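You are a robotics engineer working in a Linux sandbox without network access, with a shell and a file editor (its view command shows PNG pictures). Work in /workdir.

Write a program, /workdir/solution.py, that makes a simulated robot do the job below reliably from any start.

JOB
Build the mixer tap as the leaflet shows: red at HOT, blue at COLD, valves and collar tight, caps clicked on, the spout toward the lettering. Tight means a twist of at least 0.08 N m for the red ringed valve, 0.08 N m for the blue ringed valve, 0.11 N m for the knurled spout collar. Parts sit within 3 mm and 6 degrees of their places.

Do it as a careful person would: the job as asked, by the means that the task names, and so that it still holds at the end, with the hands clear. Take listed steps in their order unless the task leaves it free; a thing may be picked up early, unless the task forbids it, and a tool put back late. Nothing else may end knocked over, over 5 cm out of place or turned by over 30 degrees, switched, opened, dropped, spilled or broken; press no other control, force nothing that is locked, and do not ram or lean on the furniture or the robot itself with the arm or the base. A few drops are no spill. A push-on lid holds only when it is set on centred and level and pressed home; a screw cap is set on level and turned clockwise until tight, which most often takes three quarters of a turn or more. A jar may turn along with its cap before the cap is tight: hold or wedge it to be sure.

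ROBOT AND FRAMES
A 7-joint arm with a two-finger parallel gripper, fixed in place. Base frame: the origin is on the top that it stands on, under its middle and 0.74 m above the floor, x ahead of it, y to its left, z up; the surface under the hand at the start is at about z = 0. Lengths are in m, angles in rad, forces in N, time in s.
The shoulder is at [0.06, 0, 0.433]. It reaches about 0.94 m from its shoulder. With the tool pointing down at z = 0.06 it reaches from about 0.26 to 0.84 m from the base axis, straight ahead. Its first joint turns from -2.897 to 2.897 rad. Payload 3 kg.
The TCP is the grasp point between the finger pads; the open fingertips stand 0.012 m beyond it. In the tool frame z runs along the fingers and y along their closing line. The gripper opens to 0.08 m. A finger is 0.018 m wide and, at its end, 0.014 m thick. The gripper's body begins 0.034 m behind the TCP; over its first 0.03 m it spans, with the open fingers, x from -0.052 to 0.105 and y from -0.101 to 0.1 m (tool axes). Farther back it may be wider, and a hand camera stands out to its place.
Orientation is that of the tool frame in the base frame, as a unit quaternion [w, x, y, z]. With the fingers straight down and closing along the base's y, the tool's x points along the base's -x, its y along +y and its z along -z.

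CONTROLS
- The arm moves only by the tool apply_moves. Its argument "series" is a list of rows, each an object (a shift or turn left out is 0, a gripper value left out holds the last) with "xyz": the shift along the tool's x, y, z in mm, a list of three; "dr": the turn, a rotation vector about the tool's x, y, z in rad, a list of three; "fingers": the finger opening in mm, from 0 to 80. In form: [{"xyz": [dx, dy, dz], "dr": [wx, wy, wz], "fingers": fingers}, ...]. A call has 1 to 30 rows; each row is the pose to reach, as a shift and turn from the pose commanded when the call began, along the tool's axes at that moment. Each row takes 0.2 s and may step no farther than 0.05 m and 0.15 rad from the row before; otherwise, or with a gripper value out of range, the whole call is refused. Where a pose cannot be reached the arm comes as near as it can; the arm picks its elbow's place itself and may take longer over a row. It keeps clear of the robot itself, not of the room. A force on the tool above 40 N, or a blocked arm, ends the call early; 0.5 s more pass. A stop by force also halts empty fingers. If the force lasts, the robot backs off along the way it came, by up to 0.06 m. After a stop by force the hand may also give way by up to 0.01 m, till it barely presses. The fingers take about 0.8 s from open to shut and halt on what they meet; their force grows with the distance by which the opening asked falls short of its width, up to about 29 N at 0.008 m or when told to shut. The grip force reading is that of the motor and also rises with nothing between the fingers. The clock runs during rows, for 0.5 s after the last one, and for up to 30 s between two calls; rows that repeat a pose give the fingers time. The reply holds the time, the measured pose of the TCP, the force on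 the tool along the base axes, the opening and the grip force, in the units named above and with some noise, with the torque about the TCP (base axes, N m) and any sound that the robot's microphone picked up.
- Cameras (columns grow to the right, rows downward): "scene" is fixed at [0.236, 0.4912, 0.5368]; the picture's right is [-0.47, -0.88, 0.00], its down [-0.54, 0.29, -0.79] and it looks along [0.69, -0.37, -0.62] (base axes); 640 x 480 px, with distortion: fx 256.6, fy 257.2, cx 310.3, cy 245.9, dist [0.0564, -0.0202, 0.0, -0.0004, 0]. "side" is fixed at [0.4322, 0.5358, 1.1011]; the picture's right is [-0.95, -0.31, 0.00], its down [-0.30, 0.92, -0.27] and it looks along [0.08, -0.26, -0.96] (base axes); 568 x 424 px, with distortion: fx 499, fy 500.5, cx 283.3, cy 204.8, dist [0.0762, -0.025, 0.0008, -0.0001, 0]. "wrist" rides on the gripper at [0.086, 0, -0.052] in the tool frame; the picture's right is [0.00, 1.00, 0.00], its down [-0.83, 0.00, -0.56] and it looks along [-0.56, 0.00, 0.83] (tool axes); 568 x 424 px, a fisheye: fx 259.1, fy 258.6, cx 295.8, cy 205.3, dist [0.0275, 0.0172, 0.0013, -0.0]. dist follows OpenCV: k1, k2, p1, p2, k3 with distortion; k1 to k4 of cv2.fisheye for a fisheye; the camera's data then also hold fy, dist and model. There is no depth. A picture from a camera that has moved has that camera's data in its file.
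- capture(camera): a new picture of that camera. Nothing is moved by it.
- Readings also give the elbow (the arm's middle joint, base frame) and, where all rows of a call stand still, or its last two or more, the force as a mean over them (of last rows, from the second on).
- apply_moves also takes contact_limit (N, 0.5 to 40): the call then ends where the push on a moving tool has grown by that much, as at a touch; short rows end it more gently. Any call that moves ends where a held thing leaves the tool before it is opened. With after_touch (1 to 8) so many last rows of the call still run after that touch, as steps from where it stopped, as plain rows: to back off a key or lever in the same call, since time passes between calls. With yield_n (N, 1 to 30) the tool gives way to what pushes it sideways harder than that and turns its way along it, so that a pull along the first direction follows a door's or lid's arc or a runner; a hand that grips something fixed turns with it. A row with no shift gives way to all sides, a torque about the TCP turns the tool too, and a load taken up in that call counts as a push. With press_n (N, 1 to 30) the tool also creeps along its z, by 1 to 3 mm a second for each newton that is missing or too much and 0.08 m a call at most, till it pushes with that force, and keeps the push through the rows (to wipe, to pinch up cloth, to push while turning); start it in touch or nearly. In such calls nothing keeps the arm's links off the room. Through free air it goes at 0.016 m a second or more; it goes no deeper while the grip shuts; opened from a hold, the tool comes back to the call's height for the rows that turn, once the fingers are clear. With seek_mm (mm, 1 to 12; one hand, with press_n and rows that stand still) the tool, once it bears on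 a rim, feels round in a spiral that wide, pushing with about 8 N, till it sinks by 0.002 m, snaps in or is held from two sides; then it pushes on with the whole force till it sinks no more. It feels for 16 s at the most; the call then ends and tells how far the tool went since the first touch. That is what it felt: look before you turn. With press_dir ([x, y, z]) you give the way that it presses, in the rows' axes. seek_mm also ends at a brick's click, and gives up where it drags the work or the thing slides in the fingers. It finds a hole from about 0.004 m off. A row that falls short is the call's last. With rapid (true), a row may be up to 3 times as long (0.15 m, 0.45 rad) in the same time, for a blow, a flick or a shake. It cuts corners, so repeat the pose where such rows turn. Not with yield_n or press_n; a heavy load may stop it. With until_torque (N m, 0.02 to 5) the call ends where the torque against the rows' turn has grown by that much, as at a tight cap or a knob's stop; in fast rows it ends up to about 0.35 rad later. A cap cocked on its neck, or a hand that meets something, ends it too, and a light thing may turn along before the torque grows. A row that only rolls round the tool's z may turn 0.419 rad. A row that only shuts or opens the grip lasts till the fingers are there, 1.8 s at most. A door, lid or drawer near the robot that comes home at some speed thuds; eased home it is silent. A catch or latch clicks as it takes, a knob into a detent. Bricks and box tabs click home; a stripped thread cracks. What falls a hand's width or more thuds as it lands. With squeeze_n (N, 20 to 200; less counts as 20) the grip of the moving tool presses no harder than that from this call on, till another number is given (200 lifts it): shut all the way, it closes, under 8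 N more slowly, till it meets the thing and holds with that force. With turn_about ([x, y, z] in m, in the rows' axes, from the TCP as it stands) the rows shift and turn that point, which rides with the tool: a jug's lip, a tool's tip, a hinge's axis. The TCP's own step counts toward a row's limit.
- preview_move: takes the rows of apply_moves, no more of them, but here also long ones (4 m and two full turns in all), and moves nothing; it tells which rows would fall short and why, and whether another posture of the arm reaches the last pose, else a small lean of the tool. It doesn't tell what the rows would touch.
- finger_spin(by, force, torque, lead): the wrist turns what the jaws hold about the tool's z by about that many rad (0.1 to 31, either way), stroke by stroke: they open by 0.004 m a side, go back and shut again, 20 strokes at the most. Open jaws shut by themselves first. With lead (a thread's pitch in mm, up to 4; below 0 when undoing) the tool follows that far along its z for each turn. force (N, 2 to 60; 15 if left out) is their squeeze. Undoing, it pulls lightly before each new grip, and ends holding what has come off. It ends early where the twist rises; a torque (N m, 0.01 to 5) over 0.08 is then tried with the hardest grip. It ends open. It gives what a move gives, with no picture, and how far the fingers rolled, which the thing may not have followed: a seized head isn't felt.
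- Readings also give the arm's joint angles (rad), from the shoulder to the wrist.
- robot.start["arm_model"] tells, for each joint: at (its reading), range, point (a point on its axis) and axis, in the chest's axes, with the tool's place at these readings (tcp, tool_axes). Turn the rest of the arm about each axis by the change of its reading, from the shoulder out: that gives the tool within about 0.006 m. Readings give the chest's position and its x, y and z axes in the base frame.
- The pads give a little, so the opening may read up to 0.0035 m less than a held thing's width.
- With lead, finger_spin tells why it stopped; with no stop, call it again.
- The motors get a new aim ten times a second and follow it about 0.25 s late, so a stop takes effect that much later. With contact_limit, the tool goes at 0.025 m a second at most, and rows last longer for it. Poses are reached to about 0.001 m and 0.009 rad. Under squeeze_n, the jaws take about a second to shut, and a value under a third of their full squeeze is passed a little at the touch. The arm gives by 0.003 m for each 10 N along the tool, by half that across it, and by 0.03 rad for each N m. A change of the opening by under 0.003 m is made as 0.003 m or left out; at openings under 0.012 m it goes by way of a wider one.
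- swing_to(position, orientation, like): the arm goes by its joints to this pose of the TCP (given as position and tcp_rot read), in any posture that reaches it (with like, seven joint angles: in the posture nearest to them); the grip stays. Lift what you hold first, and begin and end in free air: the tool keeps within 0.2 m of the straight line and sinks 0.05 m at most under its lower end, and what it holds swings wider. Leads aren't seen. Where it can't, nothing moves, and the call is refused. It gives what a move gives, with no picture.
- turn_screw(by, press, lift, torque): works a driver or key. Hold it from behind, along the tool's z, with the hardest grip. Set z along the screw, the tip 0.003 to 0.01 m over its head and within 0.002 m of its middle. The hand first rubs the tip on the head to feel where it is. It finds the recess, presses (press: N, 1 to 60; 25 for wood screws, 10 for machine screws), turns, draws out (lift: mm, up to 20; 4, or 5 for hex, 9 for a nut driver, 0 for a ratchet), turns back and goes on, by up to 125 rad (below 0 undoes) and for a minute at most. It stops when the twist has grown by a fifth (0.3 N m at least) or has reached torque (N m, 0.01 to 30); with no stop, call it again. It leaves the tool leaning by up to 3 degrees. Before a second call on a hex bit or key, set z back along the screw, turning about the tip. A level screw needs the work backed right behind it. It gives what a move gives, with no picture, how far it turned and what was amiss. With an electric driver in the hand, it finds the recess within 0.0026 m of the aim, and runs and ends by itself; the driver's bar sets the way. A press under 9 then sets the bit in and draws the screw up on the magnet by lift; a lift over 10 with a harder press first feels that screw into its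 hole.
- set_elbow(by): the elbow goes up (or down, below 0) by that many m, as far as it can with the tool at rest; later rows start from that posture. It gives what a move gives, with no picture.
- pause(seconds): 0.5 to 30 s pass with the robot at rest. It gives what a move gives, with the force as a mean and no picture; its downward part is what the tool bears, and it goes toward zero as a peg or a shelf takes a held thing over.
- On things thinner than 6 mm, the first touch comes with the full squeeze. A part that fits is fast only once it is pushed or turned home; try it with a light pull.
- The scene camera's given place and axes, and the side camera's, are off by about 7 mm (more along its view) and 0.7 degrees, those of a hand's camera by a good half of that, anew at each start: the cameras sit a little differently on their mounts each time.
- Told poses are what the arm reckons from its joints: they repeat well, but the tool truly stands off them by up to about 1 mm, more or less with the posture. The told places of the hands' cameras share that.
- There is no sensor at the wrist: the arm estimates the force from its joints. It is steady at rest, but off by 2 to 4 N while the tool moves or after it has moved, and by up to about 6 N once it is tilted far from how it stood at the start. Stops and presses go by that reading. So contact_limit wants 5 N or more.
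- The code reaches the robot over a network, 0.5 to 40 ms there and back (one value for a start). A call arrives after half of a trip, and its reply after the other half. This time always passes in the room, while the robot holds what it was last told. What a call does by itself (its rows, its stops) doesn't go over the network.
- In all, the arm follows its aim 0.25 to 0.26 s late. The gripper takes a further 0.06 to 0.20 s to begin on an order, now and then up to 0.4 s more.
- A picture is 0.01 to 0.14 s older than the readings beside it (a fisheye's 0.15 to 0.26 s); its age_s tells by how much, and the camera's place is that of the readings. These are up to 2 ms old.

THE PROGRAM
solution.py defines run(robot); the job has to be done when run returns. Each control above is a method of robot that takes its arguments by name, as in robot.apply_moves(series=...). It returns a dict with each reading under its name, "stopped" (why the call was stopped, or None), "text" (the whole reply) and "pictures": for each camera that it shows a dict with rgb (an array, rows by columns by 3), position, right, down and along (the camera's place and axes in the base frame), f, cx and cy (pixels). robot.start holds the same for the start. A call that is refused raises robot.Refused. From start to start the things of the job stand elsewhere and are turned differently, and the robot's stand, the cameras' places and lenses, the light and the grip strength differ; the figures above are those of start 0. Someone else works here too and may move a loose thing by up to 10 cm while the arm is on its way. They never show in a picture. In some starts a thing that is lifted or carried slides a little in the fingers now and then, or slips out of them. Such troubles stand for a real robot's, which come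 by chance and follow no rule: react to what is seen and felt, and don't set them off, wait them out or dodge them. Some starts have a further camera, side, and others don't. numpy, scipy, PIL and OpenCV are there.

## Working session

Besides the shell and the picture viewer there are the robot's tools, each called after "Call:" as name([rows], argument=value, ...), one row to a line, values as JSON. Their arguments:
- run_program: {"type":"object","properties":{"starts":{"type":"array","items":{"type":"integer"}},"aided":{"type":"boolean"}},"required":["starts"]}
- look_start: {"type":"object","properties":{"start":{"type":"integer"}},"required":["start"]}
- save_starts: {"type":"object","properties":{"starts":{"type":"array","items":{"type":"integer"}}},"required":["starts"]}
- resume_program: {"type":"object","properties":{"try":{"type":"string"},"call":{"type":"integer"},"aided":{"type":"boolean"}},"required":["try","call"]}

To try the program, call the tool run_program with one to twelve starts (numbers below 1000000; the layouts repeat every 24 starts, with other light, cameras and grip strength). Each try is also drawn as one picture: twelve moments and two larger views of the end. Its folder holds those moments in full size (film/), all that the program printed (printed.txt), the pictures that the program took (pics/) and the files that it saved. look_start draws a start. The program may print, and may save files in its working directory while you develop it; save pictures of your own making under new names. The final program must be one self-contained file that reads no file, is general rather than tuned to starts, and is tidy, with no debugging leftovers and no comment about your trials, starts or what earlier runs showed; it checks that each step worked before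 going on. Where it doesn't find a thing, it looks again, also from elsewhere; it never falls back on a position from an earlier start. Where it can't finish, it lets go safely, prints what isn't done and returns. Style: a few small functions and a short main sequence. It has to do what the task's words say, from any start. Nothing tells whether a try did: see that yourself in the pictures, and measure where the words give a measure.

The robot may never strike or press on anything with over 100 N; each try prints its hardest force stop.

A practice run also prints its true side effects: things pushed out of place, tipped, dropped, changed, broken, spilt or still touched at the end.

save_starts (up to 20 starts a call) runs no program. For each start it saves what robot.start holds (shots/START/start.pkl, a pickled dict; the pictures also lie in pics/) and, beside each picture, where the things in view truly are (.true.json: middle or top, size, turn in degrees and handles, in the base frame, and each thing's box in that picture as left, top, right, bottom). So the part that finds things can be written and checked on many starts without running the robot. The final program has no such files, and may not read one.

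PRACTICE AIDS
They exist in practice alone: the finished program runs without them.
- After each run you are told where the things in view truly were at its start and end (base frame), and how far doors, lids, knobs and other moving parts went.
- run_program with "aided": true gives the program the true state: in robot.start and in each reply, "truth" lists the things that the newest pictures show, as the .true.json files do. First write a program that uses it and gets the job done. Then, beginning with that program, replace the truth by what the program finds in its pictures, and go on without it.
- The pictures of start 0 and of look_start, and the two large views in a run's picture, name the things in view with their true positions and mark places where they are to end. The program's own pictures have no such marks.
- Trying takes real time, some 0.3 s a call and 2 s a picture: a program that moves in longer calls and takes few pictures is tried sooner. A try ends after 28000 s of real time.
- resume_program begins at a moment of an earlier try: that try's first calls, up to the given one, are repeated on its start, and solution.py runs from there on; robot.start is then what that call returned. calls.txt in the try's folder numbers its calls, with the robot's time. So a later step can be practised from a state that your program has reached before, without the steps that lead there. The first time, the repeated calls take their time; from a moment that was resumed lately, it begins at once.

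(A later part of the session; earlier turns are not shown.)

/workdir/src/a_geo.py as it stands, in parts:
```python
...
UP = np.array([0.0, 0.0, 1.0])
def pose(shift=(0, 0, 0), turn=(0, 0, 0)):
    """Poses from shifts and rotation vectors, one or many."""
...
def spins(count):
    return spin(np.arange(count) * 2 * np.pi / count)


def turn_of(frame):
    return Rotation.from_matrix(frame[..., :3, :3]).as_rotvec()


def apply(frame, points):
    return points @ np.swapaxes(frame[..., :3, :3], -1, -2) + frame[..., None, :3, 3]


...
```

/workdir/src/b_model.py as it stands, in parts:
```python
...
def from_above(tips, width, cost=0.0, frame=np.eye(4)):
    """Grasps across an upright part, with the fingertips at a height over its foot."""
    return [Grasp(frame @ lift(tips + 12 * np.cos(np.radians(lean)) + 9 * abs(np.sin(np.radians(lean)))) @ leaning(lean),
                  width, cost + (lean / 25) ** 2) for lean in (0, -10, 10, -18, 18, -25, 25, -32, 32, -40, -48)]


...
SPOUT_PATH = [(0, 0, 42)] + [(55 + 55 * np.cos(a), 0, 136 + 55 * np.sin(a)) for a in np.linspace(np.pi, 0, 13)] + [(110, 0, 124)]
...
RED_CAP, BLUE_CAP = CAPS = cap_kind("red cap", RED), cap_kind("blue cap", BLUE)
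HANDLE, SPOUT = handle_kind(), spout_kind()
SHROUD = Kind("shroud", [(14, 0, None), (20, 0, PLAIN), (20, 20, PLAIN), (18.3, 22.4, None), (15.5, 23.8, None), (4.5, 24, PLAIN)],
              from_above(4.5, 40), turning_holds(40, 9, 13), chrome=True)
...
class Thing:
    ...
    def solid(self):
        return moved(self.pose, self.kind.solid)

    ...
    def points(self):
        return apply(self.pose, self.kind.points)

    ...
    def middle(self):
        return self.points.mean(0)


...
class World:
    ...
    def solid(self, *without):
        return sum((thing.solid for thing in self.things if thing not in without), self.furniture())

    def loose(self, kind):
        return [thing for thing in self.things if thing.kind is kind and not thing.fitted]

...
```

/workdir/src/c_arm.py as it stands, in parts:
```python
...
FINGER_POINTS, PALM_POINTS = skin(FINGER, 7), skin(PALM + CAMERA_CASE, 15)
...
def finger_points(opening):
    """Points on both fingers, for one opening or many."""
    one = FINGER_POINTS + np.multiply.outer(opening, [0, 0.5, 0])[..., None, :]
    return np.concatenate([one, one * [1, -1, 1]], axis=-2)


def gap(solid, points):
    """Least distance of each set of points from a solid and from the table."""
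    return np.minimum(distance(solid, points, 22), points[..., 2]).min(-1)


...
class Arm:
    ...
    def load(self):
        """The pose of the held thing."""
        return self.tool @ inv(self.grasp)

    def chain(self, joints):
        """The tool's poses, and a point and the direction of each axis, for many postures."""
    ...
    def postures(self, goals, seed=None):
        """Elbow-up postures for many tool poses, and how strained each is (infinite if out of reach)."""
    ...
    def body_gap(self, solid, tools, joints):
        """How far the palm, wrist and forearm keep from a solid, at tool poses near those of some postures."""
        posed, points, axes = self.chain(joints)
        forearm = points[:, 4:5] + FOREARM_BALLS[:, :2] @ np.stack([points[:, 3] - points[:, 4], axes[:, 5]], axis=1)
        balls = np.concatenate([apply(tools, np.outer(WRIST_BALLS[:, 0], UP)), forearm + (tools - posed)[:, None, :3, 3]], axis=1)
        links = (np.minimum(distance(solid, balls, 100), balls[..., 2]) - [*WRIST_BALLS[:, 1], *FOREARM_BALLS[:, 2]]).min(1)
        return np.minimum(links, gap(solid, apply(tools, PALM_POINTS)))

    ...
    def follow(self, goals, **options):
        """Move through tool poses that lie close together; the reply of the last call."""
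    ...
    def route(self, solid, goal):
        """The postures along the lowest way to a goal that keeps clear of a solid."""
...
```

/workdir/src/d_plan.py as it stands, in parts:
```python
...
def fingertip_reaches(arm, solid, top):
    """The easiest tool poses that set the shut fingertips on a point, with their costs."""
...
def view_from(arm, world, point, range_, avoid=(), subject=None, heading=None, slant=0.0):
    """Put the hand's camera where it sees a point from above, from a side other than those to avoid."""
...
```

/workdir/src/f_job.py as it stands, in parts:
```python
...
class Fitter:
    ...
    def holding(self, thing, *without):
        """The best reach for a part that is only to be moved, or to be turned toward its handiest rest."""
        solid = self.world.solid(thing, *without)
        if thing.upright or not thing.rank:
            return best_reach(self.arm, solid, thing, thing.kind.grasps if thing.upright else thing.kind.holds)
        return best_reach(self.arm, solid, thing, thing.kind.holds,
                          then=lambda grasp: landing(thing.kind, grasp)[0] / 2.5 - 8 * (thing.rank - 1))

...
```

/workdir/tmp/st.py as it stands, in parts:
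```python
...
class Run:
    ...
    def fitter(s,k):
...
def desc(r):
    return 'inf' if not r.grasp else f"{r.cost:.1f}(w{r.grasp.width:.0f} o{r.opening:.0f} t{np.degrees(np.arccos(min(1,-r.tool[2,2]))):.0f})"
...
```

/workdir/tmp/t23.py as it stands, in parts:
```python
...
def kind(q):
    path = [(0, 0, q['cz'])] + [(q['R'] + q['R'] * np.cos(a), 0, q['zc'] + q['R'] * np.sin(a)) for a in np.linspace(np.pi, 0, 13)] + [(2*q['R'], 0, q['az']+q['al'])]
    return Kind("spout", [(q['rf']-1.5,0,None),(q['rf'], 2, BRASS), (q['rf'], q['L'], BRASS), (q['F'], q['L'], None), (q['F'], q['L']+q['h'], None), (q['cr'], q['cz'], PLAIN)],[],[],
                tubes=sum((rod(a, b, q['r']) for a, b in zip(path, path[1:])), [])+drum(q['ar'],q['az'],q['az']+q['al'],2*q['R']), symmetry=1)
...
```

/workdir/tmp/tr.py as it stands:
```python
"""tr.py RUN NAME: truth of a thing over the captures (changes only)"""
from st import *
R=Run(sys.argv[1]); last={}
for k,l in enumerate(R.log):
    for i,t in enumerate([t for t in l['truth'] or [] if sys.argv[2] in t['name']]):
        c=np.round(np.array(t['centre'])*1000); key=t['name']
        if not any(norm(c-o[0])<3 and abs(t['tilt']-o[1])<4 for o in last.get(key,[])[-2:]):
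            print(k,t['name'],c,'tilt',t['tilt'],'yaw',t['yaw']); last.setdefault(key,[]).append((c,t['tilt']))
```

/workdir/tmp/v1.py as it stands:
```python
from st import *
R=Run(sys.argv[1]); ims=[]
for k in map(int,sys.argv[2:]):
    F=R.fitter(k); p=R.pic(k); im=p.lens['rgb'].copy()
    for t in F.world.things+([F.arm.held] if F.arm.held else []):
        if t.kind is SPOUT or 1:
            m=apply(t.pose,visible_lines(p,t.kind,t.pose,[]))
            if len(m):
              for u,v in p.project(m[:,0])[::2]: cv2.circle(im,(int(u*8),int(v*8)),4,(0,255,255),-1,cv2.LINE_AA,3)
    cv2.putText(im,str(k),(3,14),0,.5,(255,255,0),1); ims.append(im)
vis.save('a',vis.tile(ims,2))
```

```bash
cd /workdir/tmp && cat > t33.py <<'E'
from st import *
R=Run('051_start132'); F=R.fitter(31); a,w=F.arm,F.world
print('now',np.round(a.joints,2),np.round(a.tool[:3,3]))
def travel(solid,goal,opening=None):
    p=a.route(solid,goal); T=a.chain(p)[0]
    for i in range(0,len(p),12): print(np.round(p[i],2),np.round(T[i,:3,3]))
    print(np.round(p[-1],2),np.round(goal[:3,3]))
a.travel=travel
for t in w.loose(SHROUD): print(np.round(t.middle))
t=min(w.loose(SHROUD),key=lambda t:t.middle[0])
view_from(a,w,t.middle,150,subject=t,slant=0.35)
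E
python3 t33.py; cat > c7.py <<'E'
t=min(w.loose(SHROUD),key=lambda t:t.middle[0])
def travel(solid,goal,opening=None):
    p=a.route(solid,goal); tools=a.chain(p)[0]
    steps = inv(tools[:-1]) @ tools[1:]
    effort = np.cumsum(np.maximum(norm(steps[:, :3, 3], axis=1) / 24, norm(turn_of(steps), axis=1) / 0.1))
    goals=np.concatenate([tools[1:][np.diff(effort.astype(int), prepend=0) > 0], [goal]])
    rows=[{"xyz": s[:3, 3].tolist(), "dr": turn_of(s).tolist()} for s in inv(a.tool)@goals[:30]]
    r=robot.preview_move(series=rows); print({k:v for k,v in r.items() if k!='pictures'})
    for i in range(0,len(goals),3):
        r=a.follow(goals[i:i+3]); print(np.round(a.joints,2),np.round(a.tool[:3,3]),np.round(goals[i:i+3][-1][:3,3]),r['text'][-200:] if 'short' in r['text'] else '')
a.travel=travel
view_from(a,w,t.middle,150,subject=t,slant=0.35)
E
python3 res.py 051_start132 31 c7.py
```

```text
now [ 0.65  0.17  0.28  3.03  0.78 -0.07 -0.6 ] [259. 170. 136.]
[250.  20.  16.]
[704. 295.  16.]
[ 0.65  0.17  0.28  3.03  0.78 -0.07 -0.6 ] [260. 170. 136.]
[ 0.63 -0.02  0.25  3.03  0.6   0.09 -0.47] [275. 199. 176.]
[ 0.62 -0.26  0.21  3.04  0.39  0.29 -0.32] [287. 215. 228.]
[ 0.6  -0.49  0.17  3.04  0.18  0.49 -0.16] [296. 211. 281.]
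[ 0.41 -0.43  0.13  3.    0.13  0.67 -0.09] [310. 144. 263.]
[ 0.17 -0.34  0.09  2.95  0.09  0.87 -0.02] [303.  67. 245.]
[ 0.02 -0.22  0.05  2.91  0.06  0.95  0.03] [290.  21. 226.]
[0.02 0.01 0.05 2.88 0.05 0.75 0.03] [298.  21. 173.]
[0.03 0.24 0.04 2.85 0.05 0.55 0.03] [295.  21. 117.]
[0.03 0.4  0.04 2.83 0.04 0.41 0.03] [286.  20.  79.]
051_start132 call 166 ['look', 'height_of', 'fit', 'build', 'run']
```

Call:
resume_program(try="051_start132", call=166)

```text
start 132: the program ran to its end; ended at 398 s after 12 calls; force stops 0; side effects: none; picture: runs/052_start132/film.png
truly, at the start (base frame, m): valve shroud middle [0.25, 0.021, 0.012], turned -132.0 degrees; cross handle middle [0.236, -0.064, 0.009], turned -167.0 degrees; valve shroud middle [0.704, 0.296, 0.012], turned 167.0 degrees; cross handle middle [0.621, 0.036, 0.009], turned -92.0 degrees; spout bush middle [0.248, 0.274, 0.02], turned 164.0 degrees; swan neck spout middle [0.566, 0.305, 0.106], turned 90.0 degrees; red ringed valve middle [0.355, 0.262, 0.011], turned 112.0 degrees; red handle cap middle [0.15, 0.232, 0.007], turned -156.0 degrees; blue ringed valve middle [0.394, 0.261, 0.035], turned 99.0 degrees; blue handle cap middle [0.63, 0.127, 0.007], turned -35.0 degrees; knurled spout collar middle [0.748, 0.091, 0.014], turned -140.0 degrees; leaflet middle [0.277, 0.51, 0.133], turned 1.0 degrees
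truly, at the end (base frame, m): valve shroud middle [0.25, 0.021, 0.012], turned -132.0 degrees; cross handle middle [0.236, -0.064, 0.009], turned -167.0 degrees; valve shroud middle [0.704, 0.296, 0.012], turned 167.0 degrees; cross handle middle [0.621, 0.036, 0.009], turned -92.0 degrees; spout bush middle [0.248, 0.274, 0.02], turned 164.0 degrees; swan neck spout middle [0.566, 0.305, 0.106], turned 90.0 degrees; red ringed valve middle [0.26, 0.17, 0.089], turned -15.0 degrees; red handle cap middle [0.15, 0.232, 0.007], turned -156.0 degrees; blue ringed valve middle [0.44, 0.17, 0.089], turned 45.0 degrees; blue handle cap middle [0.63, 0.127, 0.007], turned -35.0 degrees; knurled spout collar middle [0.748, 0.091, 0.014], turned -140.0 degrees
 
 
 
  | cpu 1
```

```bash
cd /workdir && cat runs/052_start132/log.txt | cut -c1-1500
```

```text
[0]{'stopped': None, 'text': 'every row is in reach', 'every row is in reach': ''}
[ 0.43 -0.11  0.47  3.03  0.64  0.18 -0.5 ] [279. 207. 194.] [279. 207. 193.] 
[ 0.39 -0.44  0.48  3.02  0.51  0.46 -0.38] [294. 215. 264.] [293. 215. 264.] 
[ 0.22 -0.49  0.46  3.    0.39  0.66 -0.28] [308. 165. 270.] [308. 164. 269.] 
[ 0.04 -0.42  0.41  2.98  0.28  0.78 -0.18] [309. 104. 251.] [310. 105. 253.] 
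[-0.12 -0.33  0.34  2.93  0.19  0.94 -0.08] [298.  50. 243.] [298.  49. 242.] 
[-0.22 -0.15  0.3   2.9   0.11  0.89 -0.02] [294.  20. 209.] [294.  21. 209.] 
[-0.23  0.17  0.28  2.86 -0.05  0.61  0.1 ] [298.  21. 136.] [297.  21. 136.] 
[-0.22  0.41  0.2   2.82 -0.22  0.43  0.21] [286.  20.  79.] [286.  20.  79.] 
DBG end []
```

```bash
cd /workdir/tmp && cat > c7.py <<'E'
t=min(w.loose(SHROUD),key=lambda t:t.middle[0])
home,hj=a.tool.copy(),a.joints.copy()
def travel(solid,goal,opening=None):
    p=a.route(solid,goal); tools=a.chain(p)[0]
    steps = inv(tools[:-1]) @ tools[1:]
    effort = np.cumsum(np.maximum(norm(steps[:, :3, 3], axis=1) / 24, norm(turn_of(steps), axis=1) / 0.1))
    goals=np.concatenate([tools[1:][np.diff(effort.astype(int), prepend=0) > 0], [goal]])
    rows=[{"xyz": s[:3, 3].tolist(), "dr": turn_of(s).tolist()} for s in inv(a.tool)@goals[:30]]
    r=robot.preview_move(series=rows); print({k:v for k,v in r.items() if k!='pictures'})
    r=a.follow(goals); print(np.round(a.joints,2),np.round(a.tool[:3,3]),r['text'][-300:],[k for k in r])
a.travel=travel
view_from(a,w,t.middle,150,subject=t,slant=0.35)
E
python3 res.py 051_start132 31 c7.py; python3 - <<'E'
import pickle
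for c in pickle.load(open('/workdir/runs/051_start132/calls.pkl','rb')):
    if c[0] in (168,169): print(c)
E
```

```text
051_start132 call 166 ['look', 'height_of', 'fit', 'build', 'run']
(168, 'apply_moves', {}, 24, array([283.8, 213.6, 215.3]), [1.9, -0.2, -0.6], 0.0367, None, None, [2.852, 0.503, -1.815, 2.946, 1.204, 0.574, -0.857], 'do<follow<pass_through<travel')
(169, 'apply_moves', {}, 6, array([284.1, 213.3, 215.5]), [1.6, -0.2, -0.3], 0.0367, None, None, [2.852, 0.503, -1.815, 2.946, 1.204, 0.574, -0.857], 'do<follow<pass_through<unwind')
```

Call:
resume_program(try="051_start132", call=166)

```text
start 132: the program ran to its end; ended at 394 s after 5 calls; force stops 0; side effects: none; picture: runs/053_start132/film.png
truly, at the start (base frame, m): valve shroud middle [0.25, 0.021, 0.012], turned -132.0 degrees; cross handle middle [0.236, -0.064, 0.009], turned -167.0 degrees; valve shroud middle [0.704, 0.296, 0.012], turned 167.0 degrees; cross handle middle [0.621, 0.036, 0.009], turned -92.0 degrees; spout bush middle [0.248, 0.274, 0.02], turned 164.0 degrees; swan neck spout middle [0.566, 0.305, 0.106], turned 90.0 degrees; red ringed valve middle [0.355, 0.262, 0.011], turned 112.0 degrees; red handle cap middle [0.15, 0.232, 0.007], turned -156.0 degrees; blue ringed valve middle [0.394, 0.261, 0.035], turned 99.0 degrees; blue handle cap middle [0.63, 0.127, 0.007], turned -35.0 degrees; knurled spout collar middle [0.748, 0.091, 0.014], turned -140.0 degrees; leaflet middle [0.277, 0.51, 0.133], turned 1.0 degrees
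truly, at the end (base frame, m): valve shroud middle [0.25, 0.021, 0.012], turned -132.0 degrees; cross handle middle [0.236, -0.064, 0.009], turned -167.0 degrees; valve shroud middle [0.704, 0.296, 0.012], turned 167.0 degrees; cross handle middle [0.621, 0.036, 0.009], turned -92.0 degrees; spout bush middle [0.248, 0.274, 0.02], turned 164.0 degrees; swan neck spout middle [0.566, 0.305, 0.106], turned 90.0 degrees; red ringed valve middle [0.26, 0.17, 0.089], turned -15.0 degrees; red handle cap middle [0.15, 0.232, 0.007], turned -156.0 degrees; blue ringed valve middle [0.44, 0.17, 0.089], turned 45.0 degrees; blue handle cap middle [0.63, 0.127, 0.007], turned -35.0 degrees; knurled spout collar middle [0.748, 0.091, 0.014], turned -140.0 degrees
.2588, -0.029, 0.6897]
joints allow a turn about the tool's z of: [2.793, -4.538]
chest position: [-0.0001, 0.0, 0.4332]
chest axes: [[1.0, 0.0, 0.0], [0.0, 1.0, 0.0], [0.0, 0.0, 1.0]] ['stopped', 'text', 'clock', 'position', 'tcp_rot', 'contact_force', 'torque', 'width', 'grip_force', 'joint angles', 'elbow', "joints allow a turn about the tool's z of", 'chest position', 'chest axes', 'pictures'] | cpu 0
```

```bash
cd /workdir && cat runs/053_start132/log.txt | cut -c1-1500
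```

```text
[0]{'stopped': None, 'text': 'every row is in reach', 'every row is in reach': ''}
[-0.23  0.41  0.21  2.82 -0.22  0.42  0.21] [286.  21.  79.] 0.19, 0.07]
width: 0.0367
grip_force: 0.1
joint angles: [-0.23, 0.414, 0.211, 2.824, -0.225, 0.422, 0.208]
elbow: [0.2588, -0.029, 0.6897]
joints allow a turn about the tool's z of: [2.793, -4.538]
chest position: [-0.0001, 0.0, 0.4332]
chest axes: [[1.0, 0.0, 0.0], [0.0, 1.0, 0.0], [0.0, 0.0, 1.0]] ['stopped', 'text', 'clock', 'position', 'tcp_rot', 'contact_force', 'torque', 'width', 'grip_force', 'joint angles', 'elbow', "joints allow a turn about the tool's z of", 'chest position', 'chest axes', 'pictures']
DBG end []
```

```bash
cd /workdir/tmp && cat > t34.py <<'E'
import pickle,glob,numpy as np,re
from numpy.linalg import norm
out=[]
for d in sorted(glob.glob('/workdir/runs/0*')):
    try: L=pickle.load(open(d+'/log.pkl','rb')); txt=open(d+'/log.txt').read()
    except Exception: continue
    if not isinstance(L,list) or len(L)<60 or 'state' not in L[0]: continue
    seen={}; held=set()
    for k,l in enumerate(L):
        st=l.get('state')
        if st and st['held']: held.add(st['held'].split()[-1]+st['held'][:3]*('valve' in st['held'] or 'cap' in st['held']))
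        for t in l.get('truth') or []:
            n=t['name']; c=np.array(t['centre'])*1000
            if 'leaflet' in n or 'neck' in n or c[2]>25: continue
            old=seen.setdefault(n,[])
            lim=2 if ('shroud' in n or 'cross' in n) else 1
            if all(norm(c-o)>15 for o in old):
                key=n.split()[-1]+n[:3]*(n.split()[-1] in('valve','cap'))
                if len(old)>=lim and key not in held and t['tilt'] in (0,90):
                    o=min(old,key=lambda o:norm(c-o))
                    out.append((round(norm(c-[60,0,433])),round(norm(c[:2])),round(norm(o[:2])),round(norm(c-o)),n.split()[-1],d[-12:],k))
                old.append(c)
out.sort(reverse=True); print(len(out))
for o in out[:16]: print(o)
print(sorted(o[3] for o in out)); print(sorted(o[1] for o in out)[:8])
print([(o[2],o[1]) for o in out if o[2]>800])
E
python3 t34.py; python3 tr.py 051_start135 "red handle"; sed -n '/== red cap/,$p' ../runs/051_start135/log.txt | head -16 | cut -c1-140
```

```text
47
(951, 902, 888, 94, 'cap', '051_start135', 60)
(914, 860, 888, 91, 'cap', '046_start111', 61)
(912, 864, 888, 94, 'cap', '045_start103', 63)
(909, 861, 888, 101, 'cap', '050_start127', 61)
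(907, 864, 880, 88, 'collar', '045_start106', 81)
(905, 862, 880, 98, 'collar', '/027_start82', 87)
(889, 836, 800, 95, 'cap', '045_start119', 67)
(875, 825, 747, 90, 'valve', '/042_start93', 23)
(874, 818, 888, 96, 'cap', '/027_start79', 67)
(856, 798, 848, 57, 'collar', '/027_start73', 82)
(844, 782, 875, 93, 'cap', '050_start122', 70)
(841, 778, 805, 43, 'valve', '/027_start76', 24)
(841, 777, 805, 46, 'valve', '050_start124', 43)
(832, 773, 771, 25, 'handle', '050_start126', 53)
(824, 763, 744, 19, 'handle', '046_start109', 71)
(824, 757, 663, 97, 'valve', '/045_start99', 24)
[15, 16, 16, 16, 17, 18, 18, 18, 19, 19, 22, 25, 25, 25, 27, 30, 31, 32, 35, 40, 42, 43, 46, 51, 51, 53, 56, 57, 69, 73, 81, 88, 90, 91, 92, 93, 94, 94, 95, 95, 96, 96, 97, 98, 98, 98, 101]
[280, 308, 346, 384, 426, 481, 529, 537]
[(888, 902), (888, 860), (888, 864), (888, 861), (880, 864), (880, 862), (888, 818), (848, 798), (875, 782), (805, 778), (805, 777)]
0 red handle cap [811. 361.   7.] tilt 0 yaw 22.0
60 red handle cap [782. 450.   7.] tilt 0 yaw 16.0
DBG == red cap at HOT 530.0
[59]DBG found red cap 0.79 [811. 362.   8.] 0
DBG plan inf inf
DBG slide plan 8.0
[60]DBG refit red cap 0.0 [0. 0. 0.]
DBG slid [-66.8  71.9  -4.6] [-70.7  70.7   0. ]
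[61]DBG gone red cap [740. 432.   8.] 0.0
DBG new red cap [781. 450.   8.] 0.81
DBG found red cap 0.0 [740. 432.   8.] 0
[62]DBG found red cap 0.81 [782. 450.   8.] 0
DBG plan inf inf
DBG slide plan inf
Trying again: there is no room to grip the red cap
DBG == red cap at HOT 588.1
[63][64]DBG found red cap 0.82 [781. 451.   8.] 0
DBG plan inf inf
```

```bash
cd /workdir/tmp && cat > t35.py <<'E'
from st import *
from scipy.optimize import minimize
R=Run('051_start135'); F=R.fitter(62); a,w=F.arm,F.world
cap=w.loose(RED_CAP)[0]; u=cap.pose[:3,3]*[1,1,0]-[60,0,0]; print(np.round(cap.pose[:3,3]),norm(u)); u/=norm(u)
sh=a.points[1]; print(np.round(a.points),np.round(a.rest[:3,3]))
for j4 in (0.4,0.467,0.6,0.66,0.8):
    J=np.array([[0,1.5,0,j4,0,j6,0] for j6 in np.linspace(-.5,2,60)]); T=a.chain(J)[0]; d=norm(T[:,:3,3]-sh,axis=1); print(j4,round(d.max(),1),J[d.argmax(),5].round(2))
for h in (810,820,825,830,835,840,845,850,855):
    t=Thing(RED_CAP,pose(u*h+[60,0,0])); w.things=[x for x in w.things if x.kind is not RED_CAP]+[t]
    fr=fingertip_reaches(a,w.solid(t),t.pose[:3,3]+14*UP)[2]
    print(h,round(np.hypot(h,426)),desc(F.holding(t)),np.round(fr[:1],1))
E
python3 t35.py
```

```text
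[781. 450.   0.] 850.4913610479908
[[ 60.  -0. 433.]
 [ 60.  -0. 433.]
 [ 20.  -1. 746.]
 [102.   5. 757.]
 [396.  26. 498.]
 [396.  26. 498.]
 [484.  32. 391.]] [484.  32. 291.]
0.4 944.0 0.22
0.467 944.3 0.18
0.6 942.8 0.14
0.66 941.0 0.09
0.8 934.5 0.05
810 915 1.2(w21 o37 t18) [1.]
820 924 2.9(w21 o37 t25) [2.]
825 928 3.6(w21 o37 t32) [2.3]
830 933 4.7(w21 o37 t32) [2.8]
835 937 inf [3.9]
840 942 inf [4.9]
845 946 inf [7.]
850 951 inf []
855 955 inf []
```

```bash
cd /workdir/tmp && cat > t36.py <<'E'
from st import *
R=Run('051_start135'); F=R.fitter(62); a,w=F.arm,F.world
cap=w.loose(RED_CAP)[0]; u=cap.pose[:3,3]*[1,1,0]-[60,0,0]; u/=norm(u)
for h in (835,840,845):
    t=Thing(RED_CAP,pose(u*h+[60,0,0]))
    for g in from_above(2.3,21)[6:]:
        tools=t.pose@spins(24)@g.tool; j,s=a.postures(tools); T=a.chain(j)[0]; e=norm((T-tools)[:,:3,3],axis=1)+300*norm(turn_of(T@inv(tools)),axis=1); i=e.argmin()
        print(h,round(np.degrees(np.arccos(-g.tool[2,2]))*np.sign(g.tool[0,2])),round(e[i],1),s[i].round(1),np.round(j[i],2),apply(tools[i],PALM_POINTS)[:,2].min().round(),apply(tools[i],finger_points(21))[:,2].min().round(1))
E
python3 t36.py
```

```text
835 -25 20.7 inf [ 0.56  1.63 -0.01  0.6  -0.01  0.49  0.05] 15.0 2.3
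835 32 0.0 1.7 [ 0.57  1.57 -0.02  0.77 -0.02  0.25 -3.07] 27.0 2.3
835 -32 0.0 1.7 [ 0.57  1.57 -0.02  0.77 -0.02  0.25  0.07] 1.0 2.3
835 40 0.0 1.4 [ 0.58  1.58 -0.05  0.82 -0.02  0.04 -3.05] 18.0 2.3
835 48 0.0 2.5 [ 0.6   1.65 -0.09  0.78  0.01 -0.12 -3.04] 8.0 2.3
840 -25 60.6 inf [ 0.48  1.64  0.17  0.6   0.13  0.61 -0.71] 15.0 2.3
840 32 0.0 3.4 [ 0.57  1.62 -0.02  0.66 -0.02  0.3  -3.07] 27.0 2.3
840 -32 0.0 3.4 [ 0.57  1.62 -0.02  0.67 -0.02  0.3   0.07] 1.0 2.3
840 40 0.0 2.5 [ 0.58  1.62 -0.04  0.74 -0.02  0.08 -3.05] 18.0 2.3
840 48 0.0 inf [ 0.59  1.7  -0.09  0.69 -0.   -0.08 -3.02] 8.0 2.3
845 -25 61.7 inf [ 0.56  1.65 -0.01  0.6  -0.01  0.52  0.05] 15.0 2.3
845 32 48.4 inf [ 0.57  1.68 -0.02  0.6  -0.02  0.36 -3.08] 27.0 2.3
845 -32 47.6 inf [ 0.57  1.68 -0.02  0.6  -0.02  0.35  0.06] 1.0 2.3
845 40 0.0 inf [ 0.57  1.68 -0.04  0.63 -0.03  0.14 -3.05] 18.0 2.3
845 48 5.2 inf [ 0.69  1.73 -0.47  0.6  -0.32  0.09 -2.15] 8.0 2.3
```

```bash
cd /workdir/tmp && cat > t36.py <<'E'
from st import *
R=Run('051_start135'); F=R.fitter(62); a,w=F.arm,F.world
cap=w.loose(RED_CAP)[0]; u=cap.pose[:3,3]*[1,1,0]-[60,0,0]; u/=norm(u); solid=w.solid(cap)
for h in (835,840):
    t=Thing(RED_CAP,pose(u*h+[60,0,0]))
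    for g in from_above(2.3,21)[7:]:
        tools=t.pose@spins(24)@g.tool; j,s=a.postures(tools); ok=np.isfinite(s)
        print(h,round(np.degrees(np.arccos(-g.tool[2,2]))),np.round(s[ok],1),np.round(a.body_gap(solid,tools[ok],j[ok]),1) if ok.any() else '',np.round(gap(solid,apply(tools[ok],PALM_POINTS)),1), np.round(gap(t.solid,apply(tools[ok],PALM_POINTS)),1))
print([(t.kind.name,np.round(t.middle)) for t in w.things if not t.fitted])
E
python3 t36.py
```

```text
835 32 [2.3 1.7 3.9] [-11.2 -20.6 -19.3] [ 3.2 15.5 22. ] [22. 22. 22.]
835 32 [2.2 1.7 2. ] [-11.3 -20.7 -19.4] [0.9 0.9 0.9] [0.9 0.9 0.9]
835 40 [2.9 1.6 1.4] [ -4.2 -32.8 -46.3] [14.7  3.2  6.7] [17.6 17.6 17.6]
835 48 [2.8 2.6 2.5 2.6] [-11.8 -51.9 -50.6 -23. ] [7.8 3.4 2.9 7.8] [7.8 7.8 7.8 7.8]
840 32 [3.4] [-19.9] [19.1] [22.]
840 32 [3.4] [-20.1] [0.9] [0.9]
840 40 [2.8 2.5] [-31.9 -42.4] [ 5.  11.3] [17.6 17.6]
840 48 []  [] []
[('spout', array([496.,  -5., 134.])), ('collar', array([348.,  21.,  16.])), ('bush', array([747., 315.,  20.])), ('red cap', array([781., 450.,   8.]))]
```

```bash
cd /workdir/tmp && cat > t37.py <<'E'
from st import *
import time
for name,k in (('051_start130',135),):
    R=Run(name); F=R.fitter(k); a,w=F.arm,F.world
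    s=w.loose(SPOUT)[0]; P=apply(s.pose,np.array([(0,0,0)]+SPOUT_PATH)); print(np.round(P[::2]),np.round(norm(P[:,:2]-[60,0],axis=1)))
E
python3 t37.py; python3 v1.py 051_start130 132; grep -h "truly, at the end" /dev/null; for d in ../runs/043_start2*; do python3 - $d <<'E'
import sys,pickle,numpy as np
L=pickle.load(open(sys.argv[1]+'/log.pkl','rb')); T=[t for l in L for t in (l['truth'] or []) if 'neck' in t['name']]
t=T[-1]; c=np.array(t['centre'])*1000; print(sys.argv[1][-3:],np.round(c),round(np.hypot(c[0]-60,c[1])),t['tilt'],t['yaw'])
E
done
```

```text
[[ 829. -143.   14.]
 [ 877.  -16.   12.]
 [ 894.    7.   11.]
 [ 920.   19.   11.]
 [ 948.   16.   11.]
 [ 971.   -1.   11.]
 [ 983.  -26.   11.]
 [ 980.  -55.   12.]] [782. 791. 817. 824. 834. 846. 860. 874. 888. 901. 911. 919. 923. 924.
 922. 918.]
200 [1037.  357.   11.] 1040 90 80.0
201 [514. 165. 137.] 483 16 -122.0
202 [785. 306. 107.] 787 2 155.0
203 [ 710. -131.   12.] 663 91 -175.0
204 [909.  40.  12.] 850 91 -3.0
205 [691. 338.  12.] 716 91 89.0
206 [ 600. 1067.   11.] 1196 90 145.0
207 [ 209. -130.   12.] 198 91 -93.0
208 [667. 409. 111.] 732 2 93.0
209 [  547. -1073.  -728.] 1178 91 76.0
210 [-10. 568.  12.] 572 91 -38.0
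211 [-1007.   452.  -728.] 1159 91 -119.0
```

View /workdir/tmp/a.png

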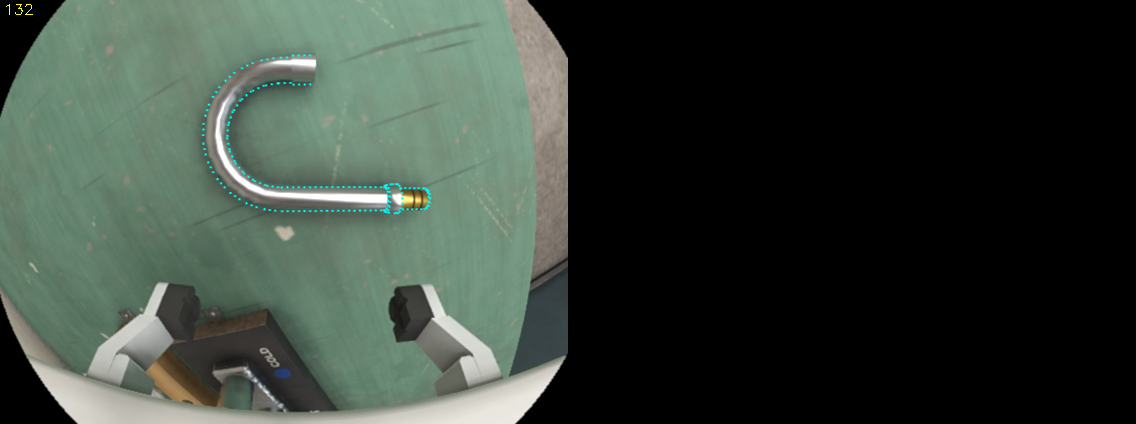

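```bash
cd /workdir; wc src/*.py; cat src/build.sh
```

```text
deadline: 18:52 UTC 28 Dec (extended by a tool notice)
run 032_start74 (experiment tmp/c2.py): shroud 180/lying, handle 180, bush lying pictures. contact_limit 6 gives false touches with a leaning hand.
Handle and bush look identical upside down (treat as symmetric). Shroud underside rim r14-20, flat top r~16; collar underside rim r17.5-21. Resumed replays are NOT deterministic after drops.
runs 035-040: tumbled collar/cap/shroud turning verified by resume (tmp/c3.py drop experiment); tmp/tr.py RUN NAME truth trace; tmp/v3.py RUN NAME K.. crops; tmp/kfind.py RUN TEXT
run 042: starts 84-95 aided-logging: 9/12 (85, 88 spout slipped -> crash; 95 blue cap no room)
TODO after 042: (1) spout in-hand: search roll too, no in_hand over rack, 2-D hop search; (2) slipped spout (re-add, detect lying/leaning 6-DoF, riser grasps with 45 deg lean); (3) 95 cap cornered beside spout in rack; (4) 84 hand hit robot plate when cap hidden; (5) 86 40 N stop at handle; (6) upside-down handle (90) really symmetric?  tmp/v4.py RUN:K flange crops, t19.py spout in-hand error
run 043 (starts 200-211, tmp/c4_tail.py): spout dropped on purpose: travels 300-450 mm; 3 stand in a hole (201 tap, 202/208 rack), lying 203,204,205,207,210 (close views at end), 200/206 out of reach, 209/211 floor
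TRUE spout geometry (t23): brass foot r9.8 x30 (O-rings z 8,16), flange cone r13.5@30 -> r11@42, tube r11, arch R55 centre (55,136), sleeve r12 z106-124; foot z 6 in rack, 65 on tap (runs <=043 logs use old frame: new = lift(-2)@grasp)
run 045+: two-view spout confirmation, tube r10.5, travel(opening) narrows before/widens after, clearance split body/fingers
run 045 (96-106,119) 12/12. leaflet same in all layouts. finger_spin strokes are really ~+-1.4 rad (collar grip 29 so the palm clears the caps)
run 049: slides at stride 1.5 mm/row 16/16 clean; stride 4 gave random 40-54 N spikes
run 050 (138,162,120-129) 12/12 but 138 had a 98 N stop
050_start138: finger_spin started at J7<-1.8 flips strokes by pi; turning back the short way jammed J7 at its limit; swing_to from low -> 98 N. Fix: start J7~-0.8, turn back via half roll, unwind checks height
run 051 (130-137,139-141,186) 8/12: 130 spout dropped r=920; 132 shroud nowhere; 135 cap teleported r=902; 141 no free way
   160    820   6118 src/a_geo.py
   230   1784  12179 src/b_model.py
   264   1673  14480 src/c_arm.py
   139   1112   8267 src/d_plan.py
   188   1189  10689 src/e_eyes.py
   179   1208   9644 src/e_pic.py
   249   1909  14780 src/e_see.py
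   401   2210  20755 src/f_job.py
    54    236   3597 src/x_aided.py
    19     57   1059 src/x_collect.py
    35    150   2651 src/x_rec.py
  1918  12348 104219 total
#!/bin/bash
cd /workdir/src
case $1 in
 aided) cat a_geo.py b_model.py c_arm.py d_plan.py x_aided.py f_job.py x_rec.py > ../solution.py;;
 dev) cat a_geo.py b_model.py c_arm.py d_plan.py e_pic.py e_see.py e_eyes.py f_job.py x_rec.py > ../solution.py;;
 final) cat a_geo.py b_model.py c_arm.py d_plan.py e_pic.py e_see.py e_eyes.py f_job.py | grep -v 'print("DBG' > ../solution.py;;
esac
python3 -m py_compile ../solution.py && wc -l ../solution.py
```

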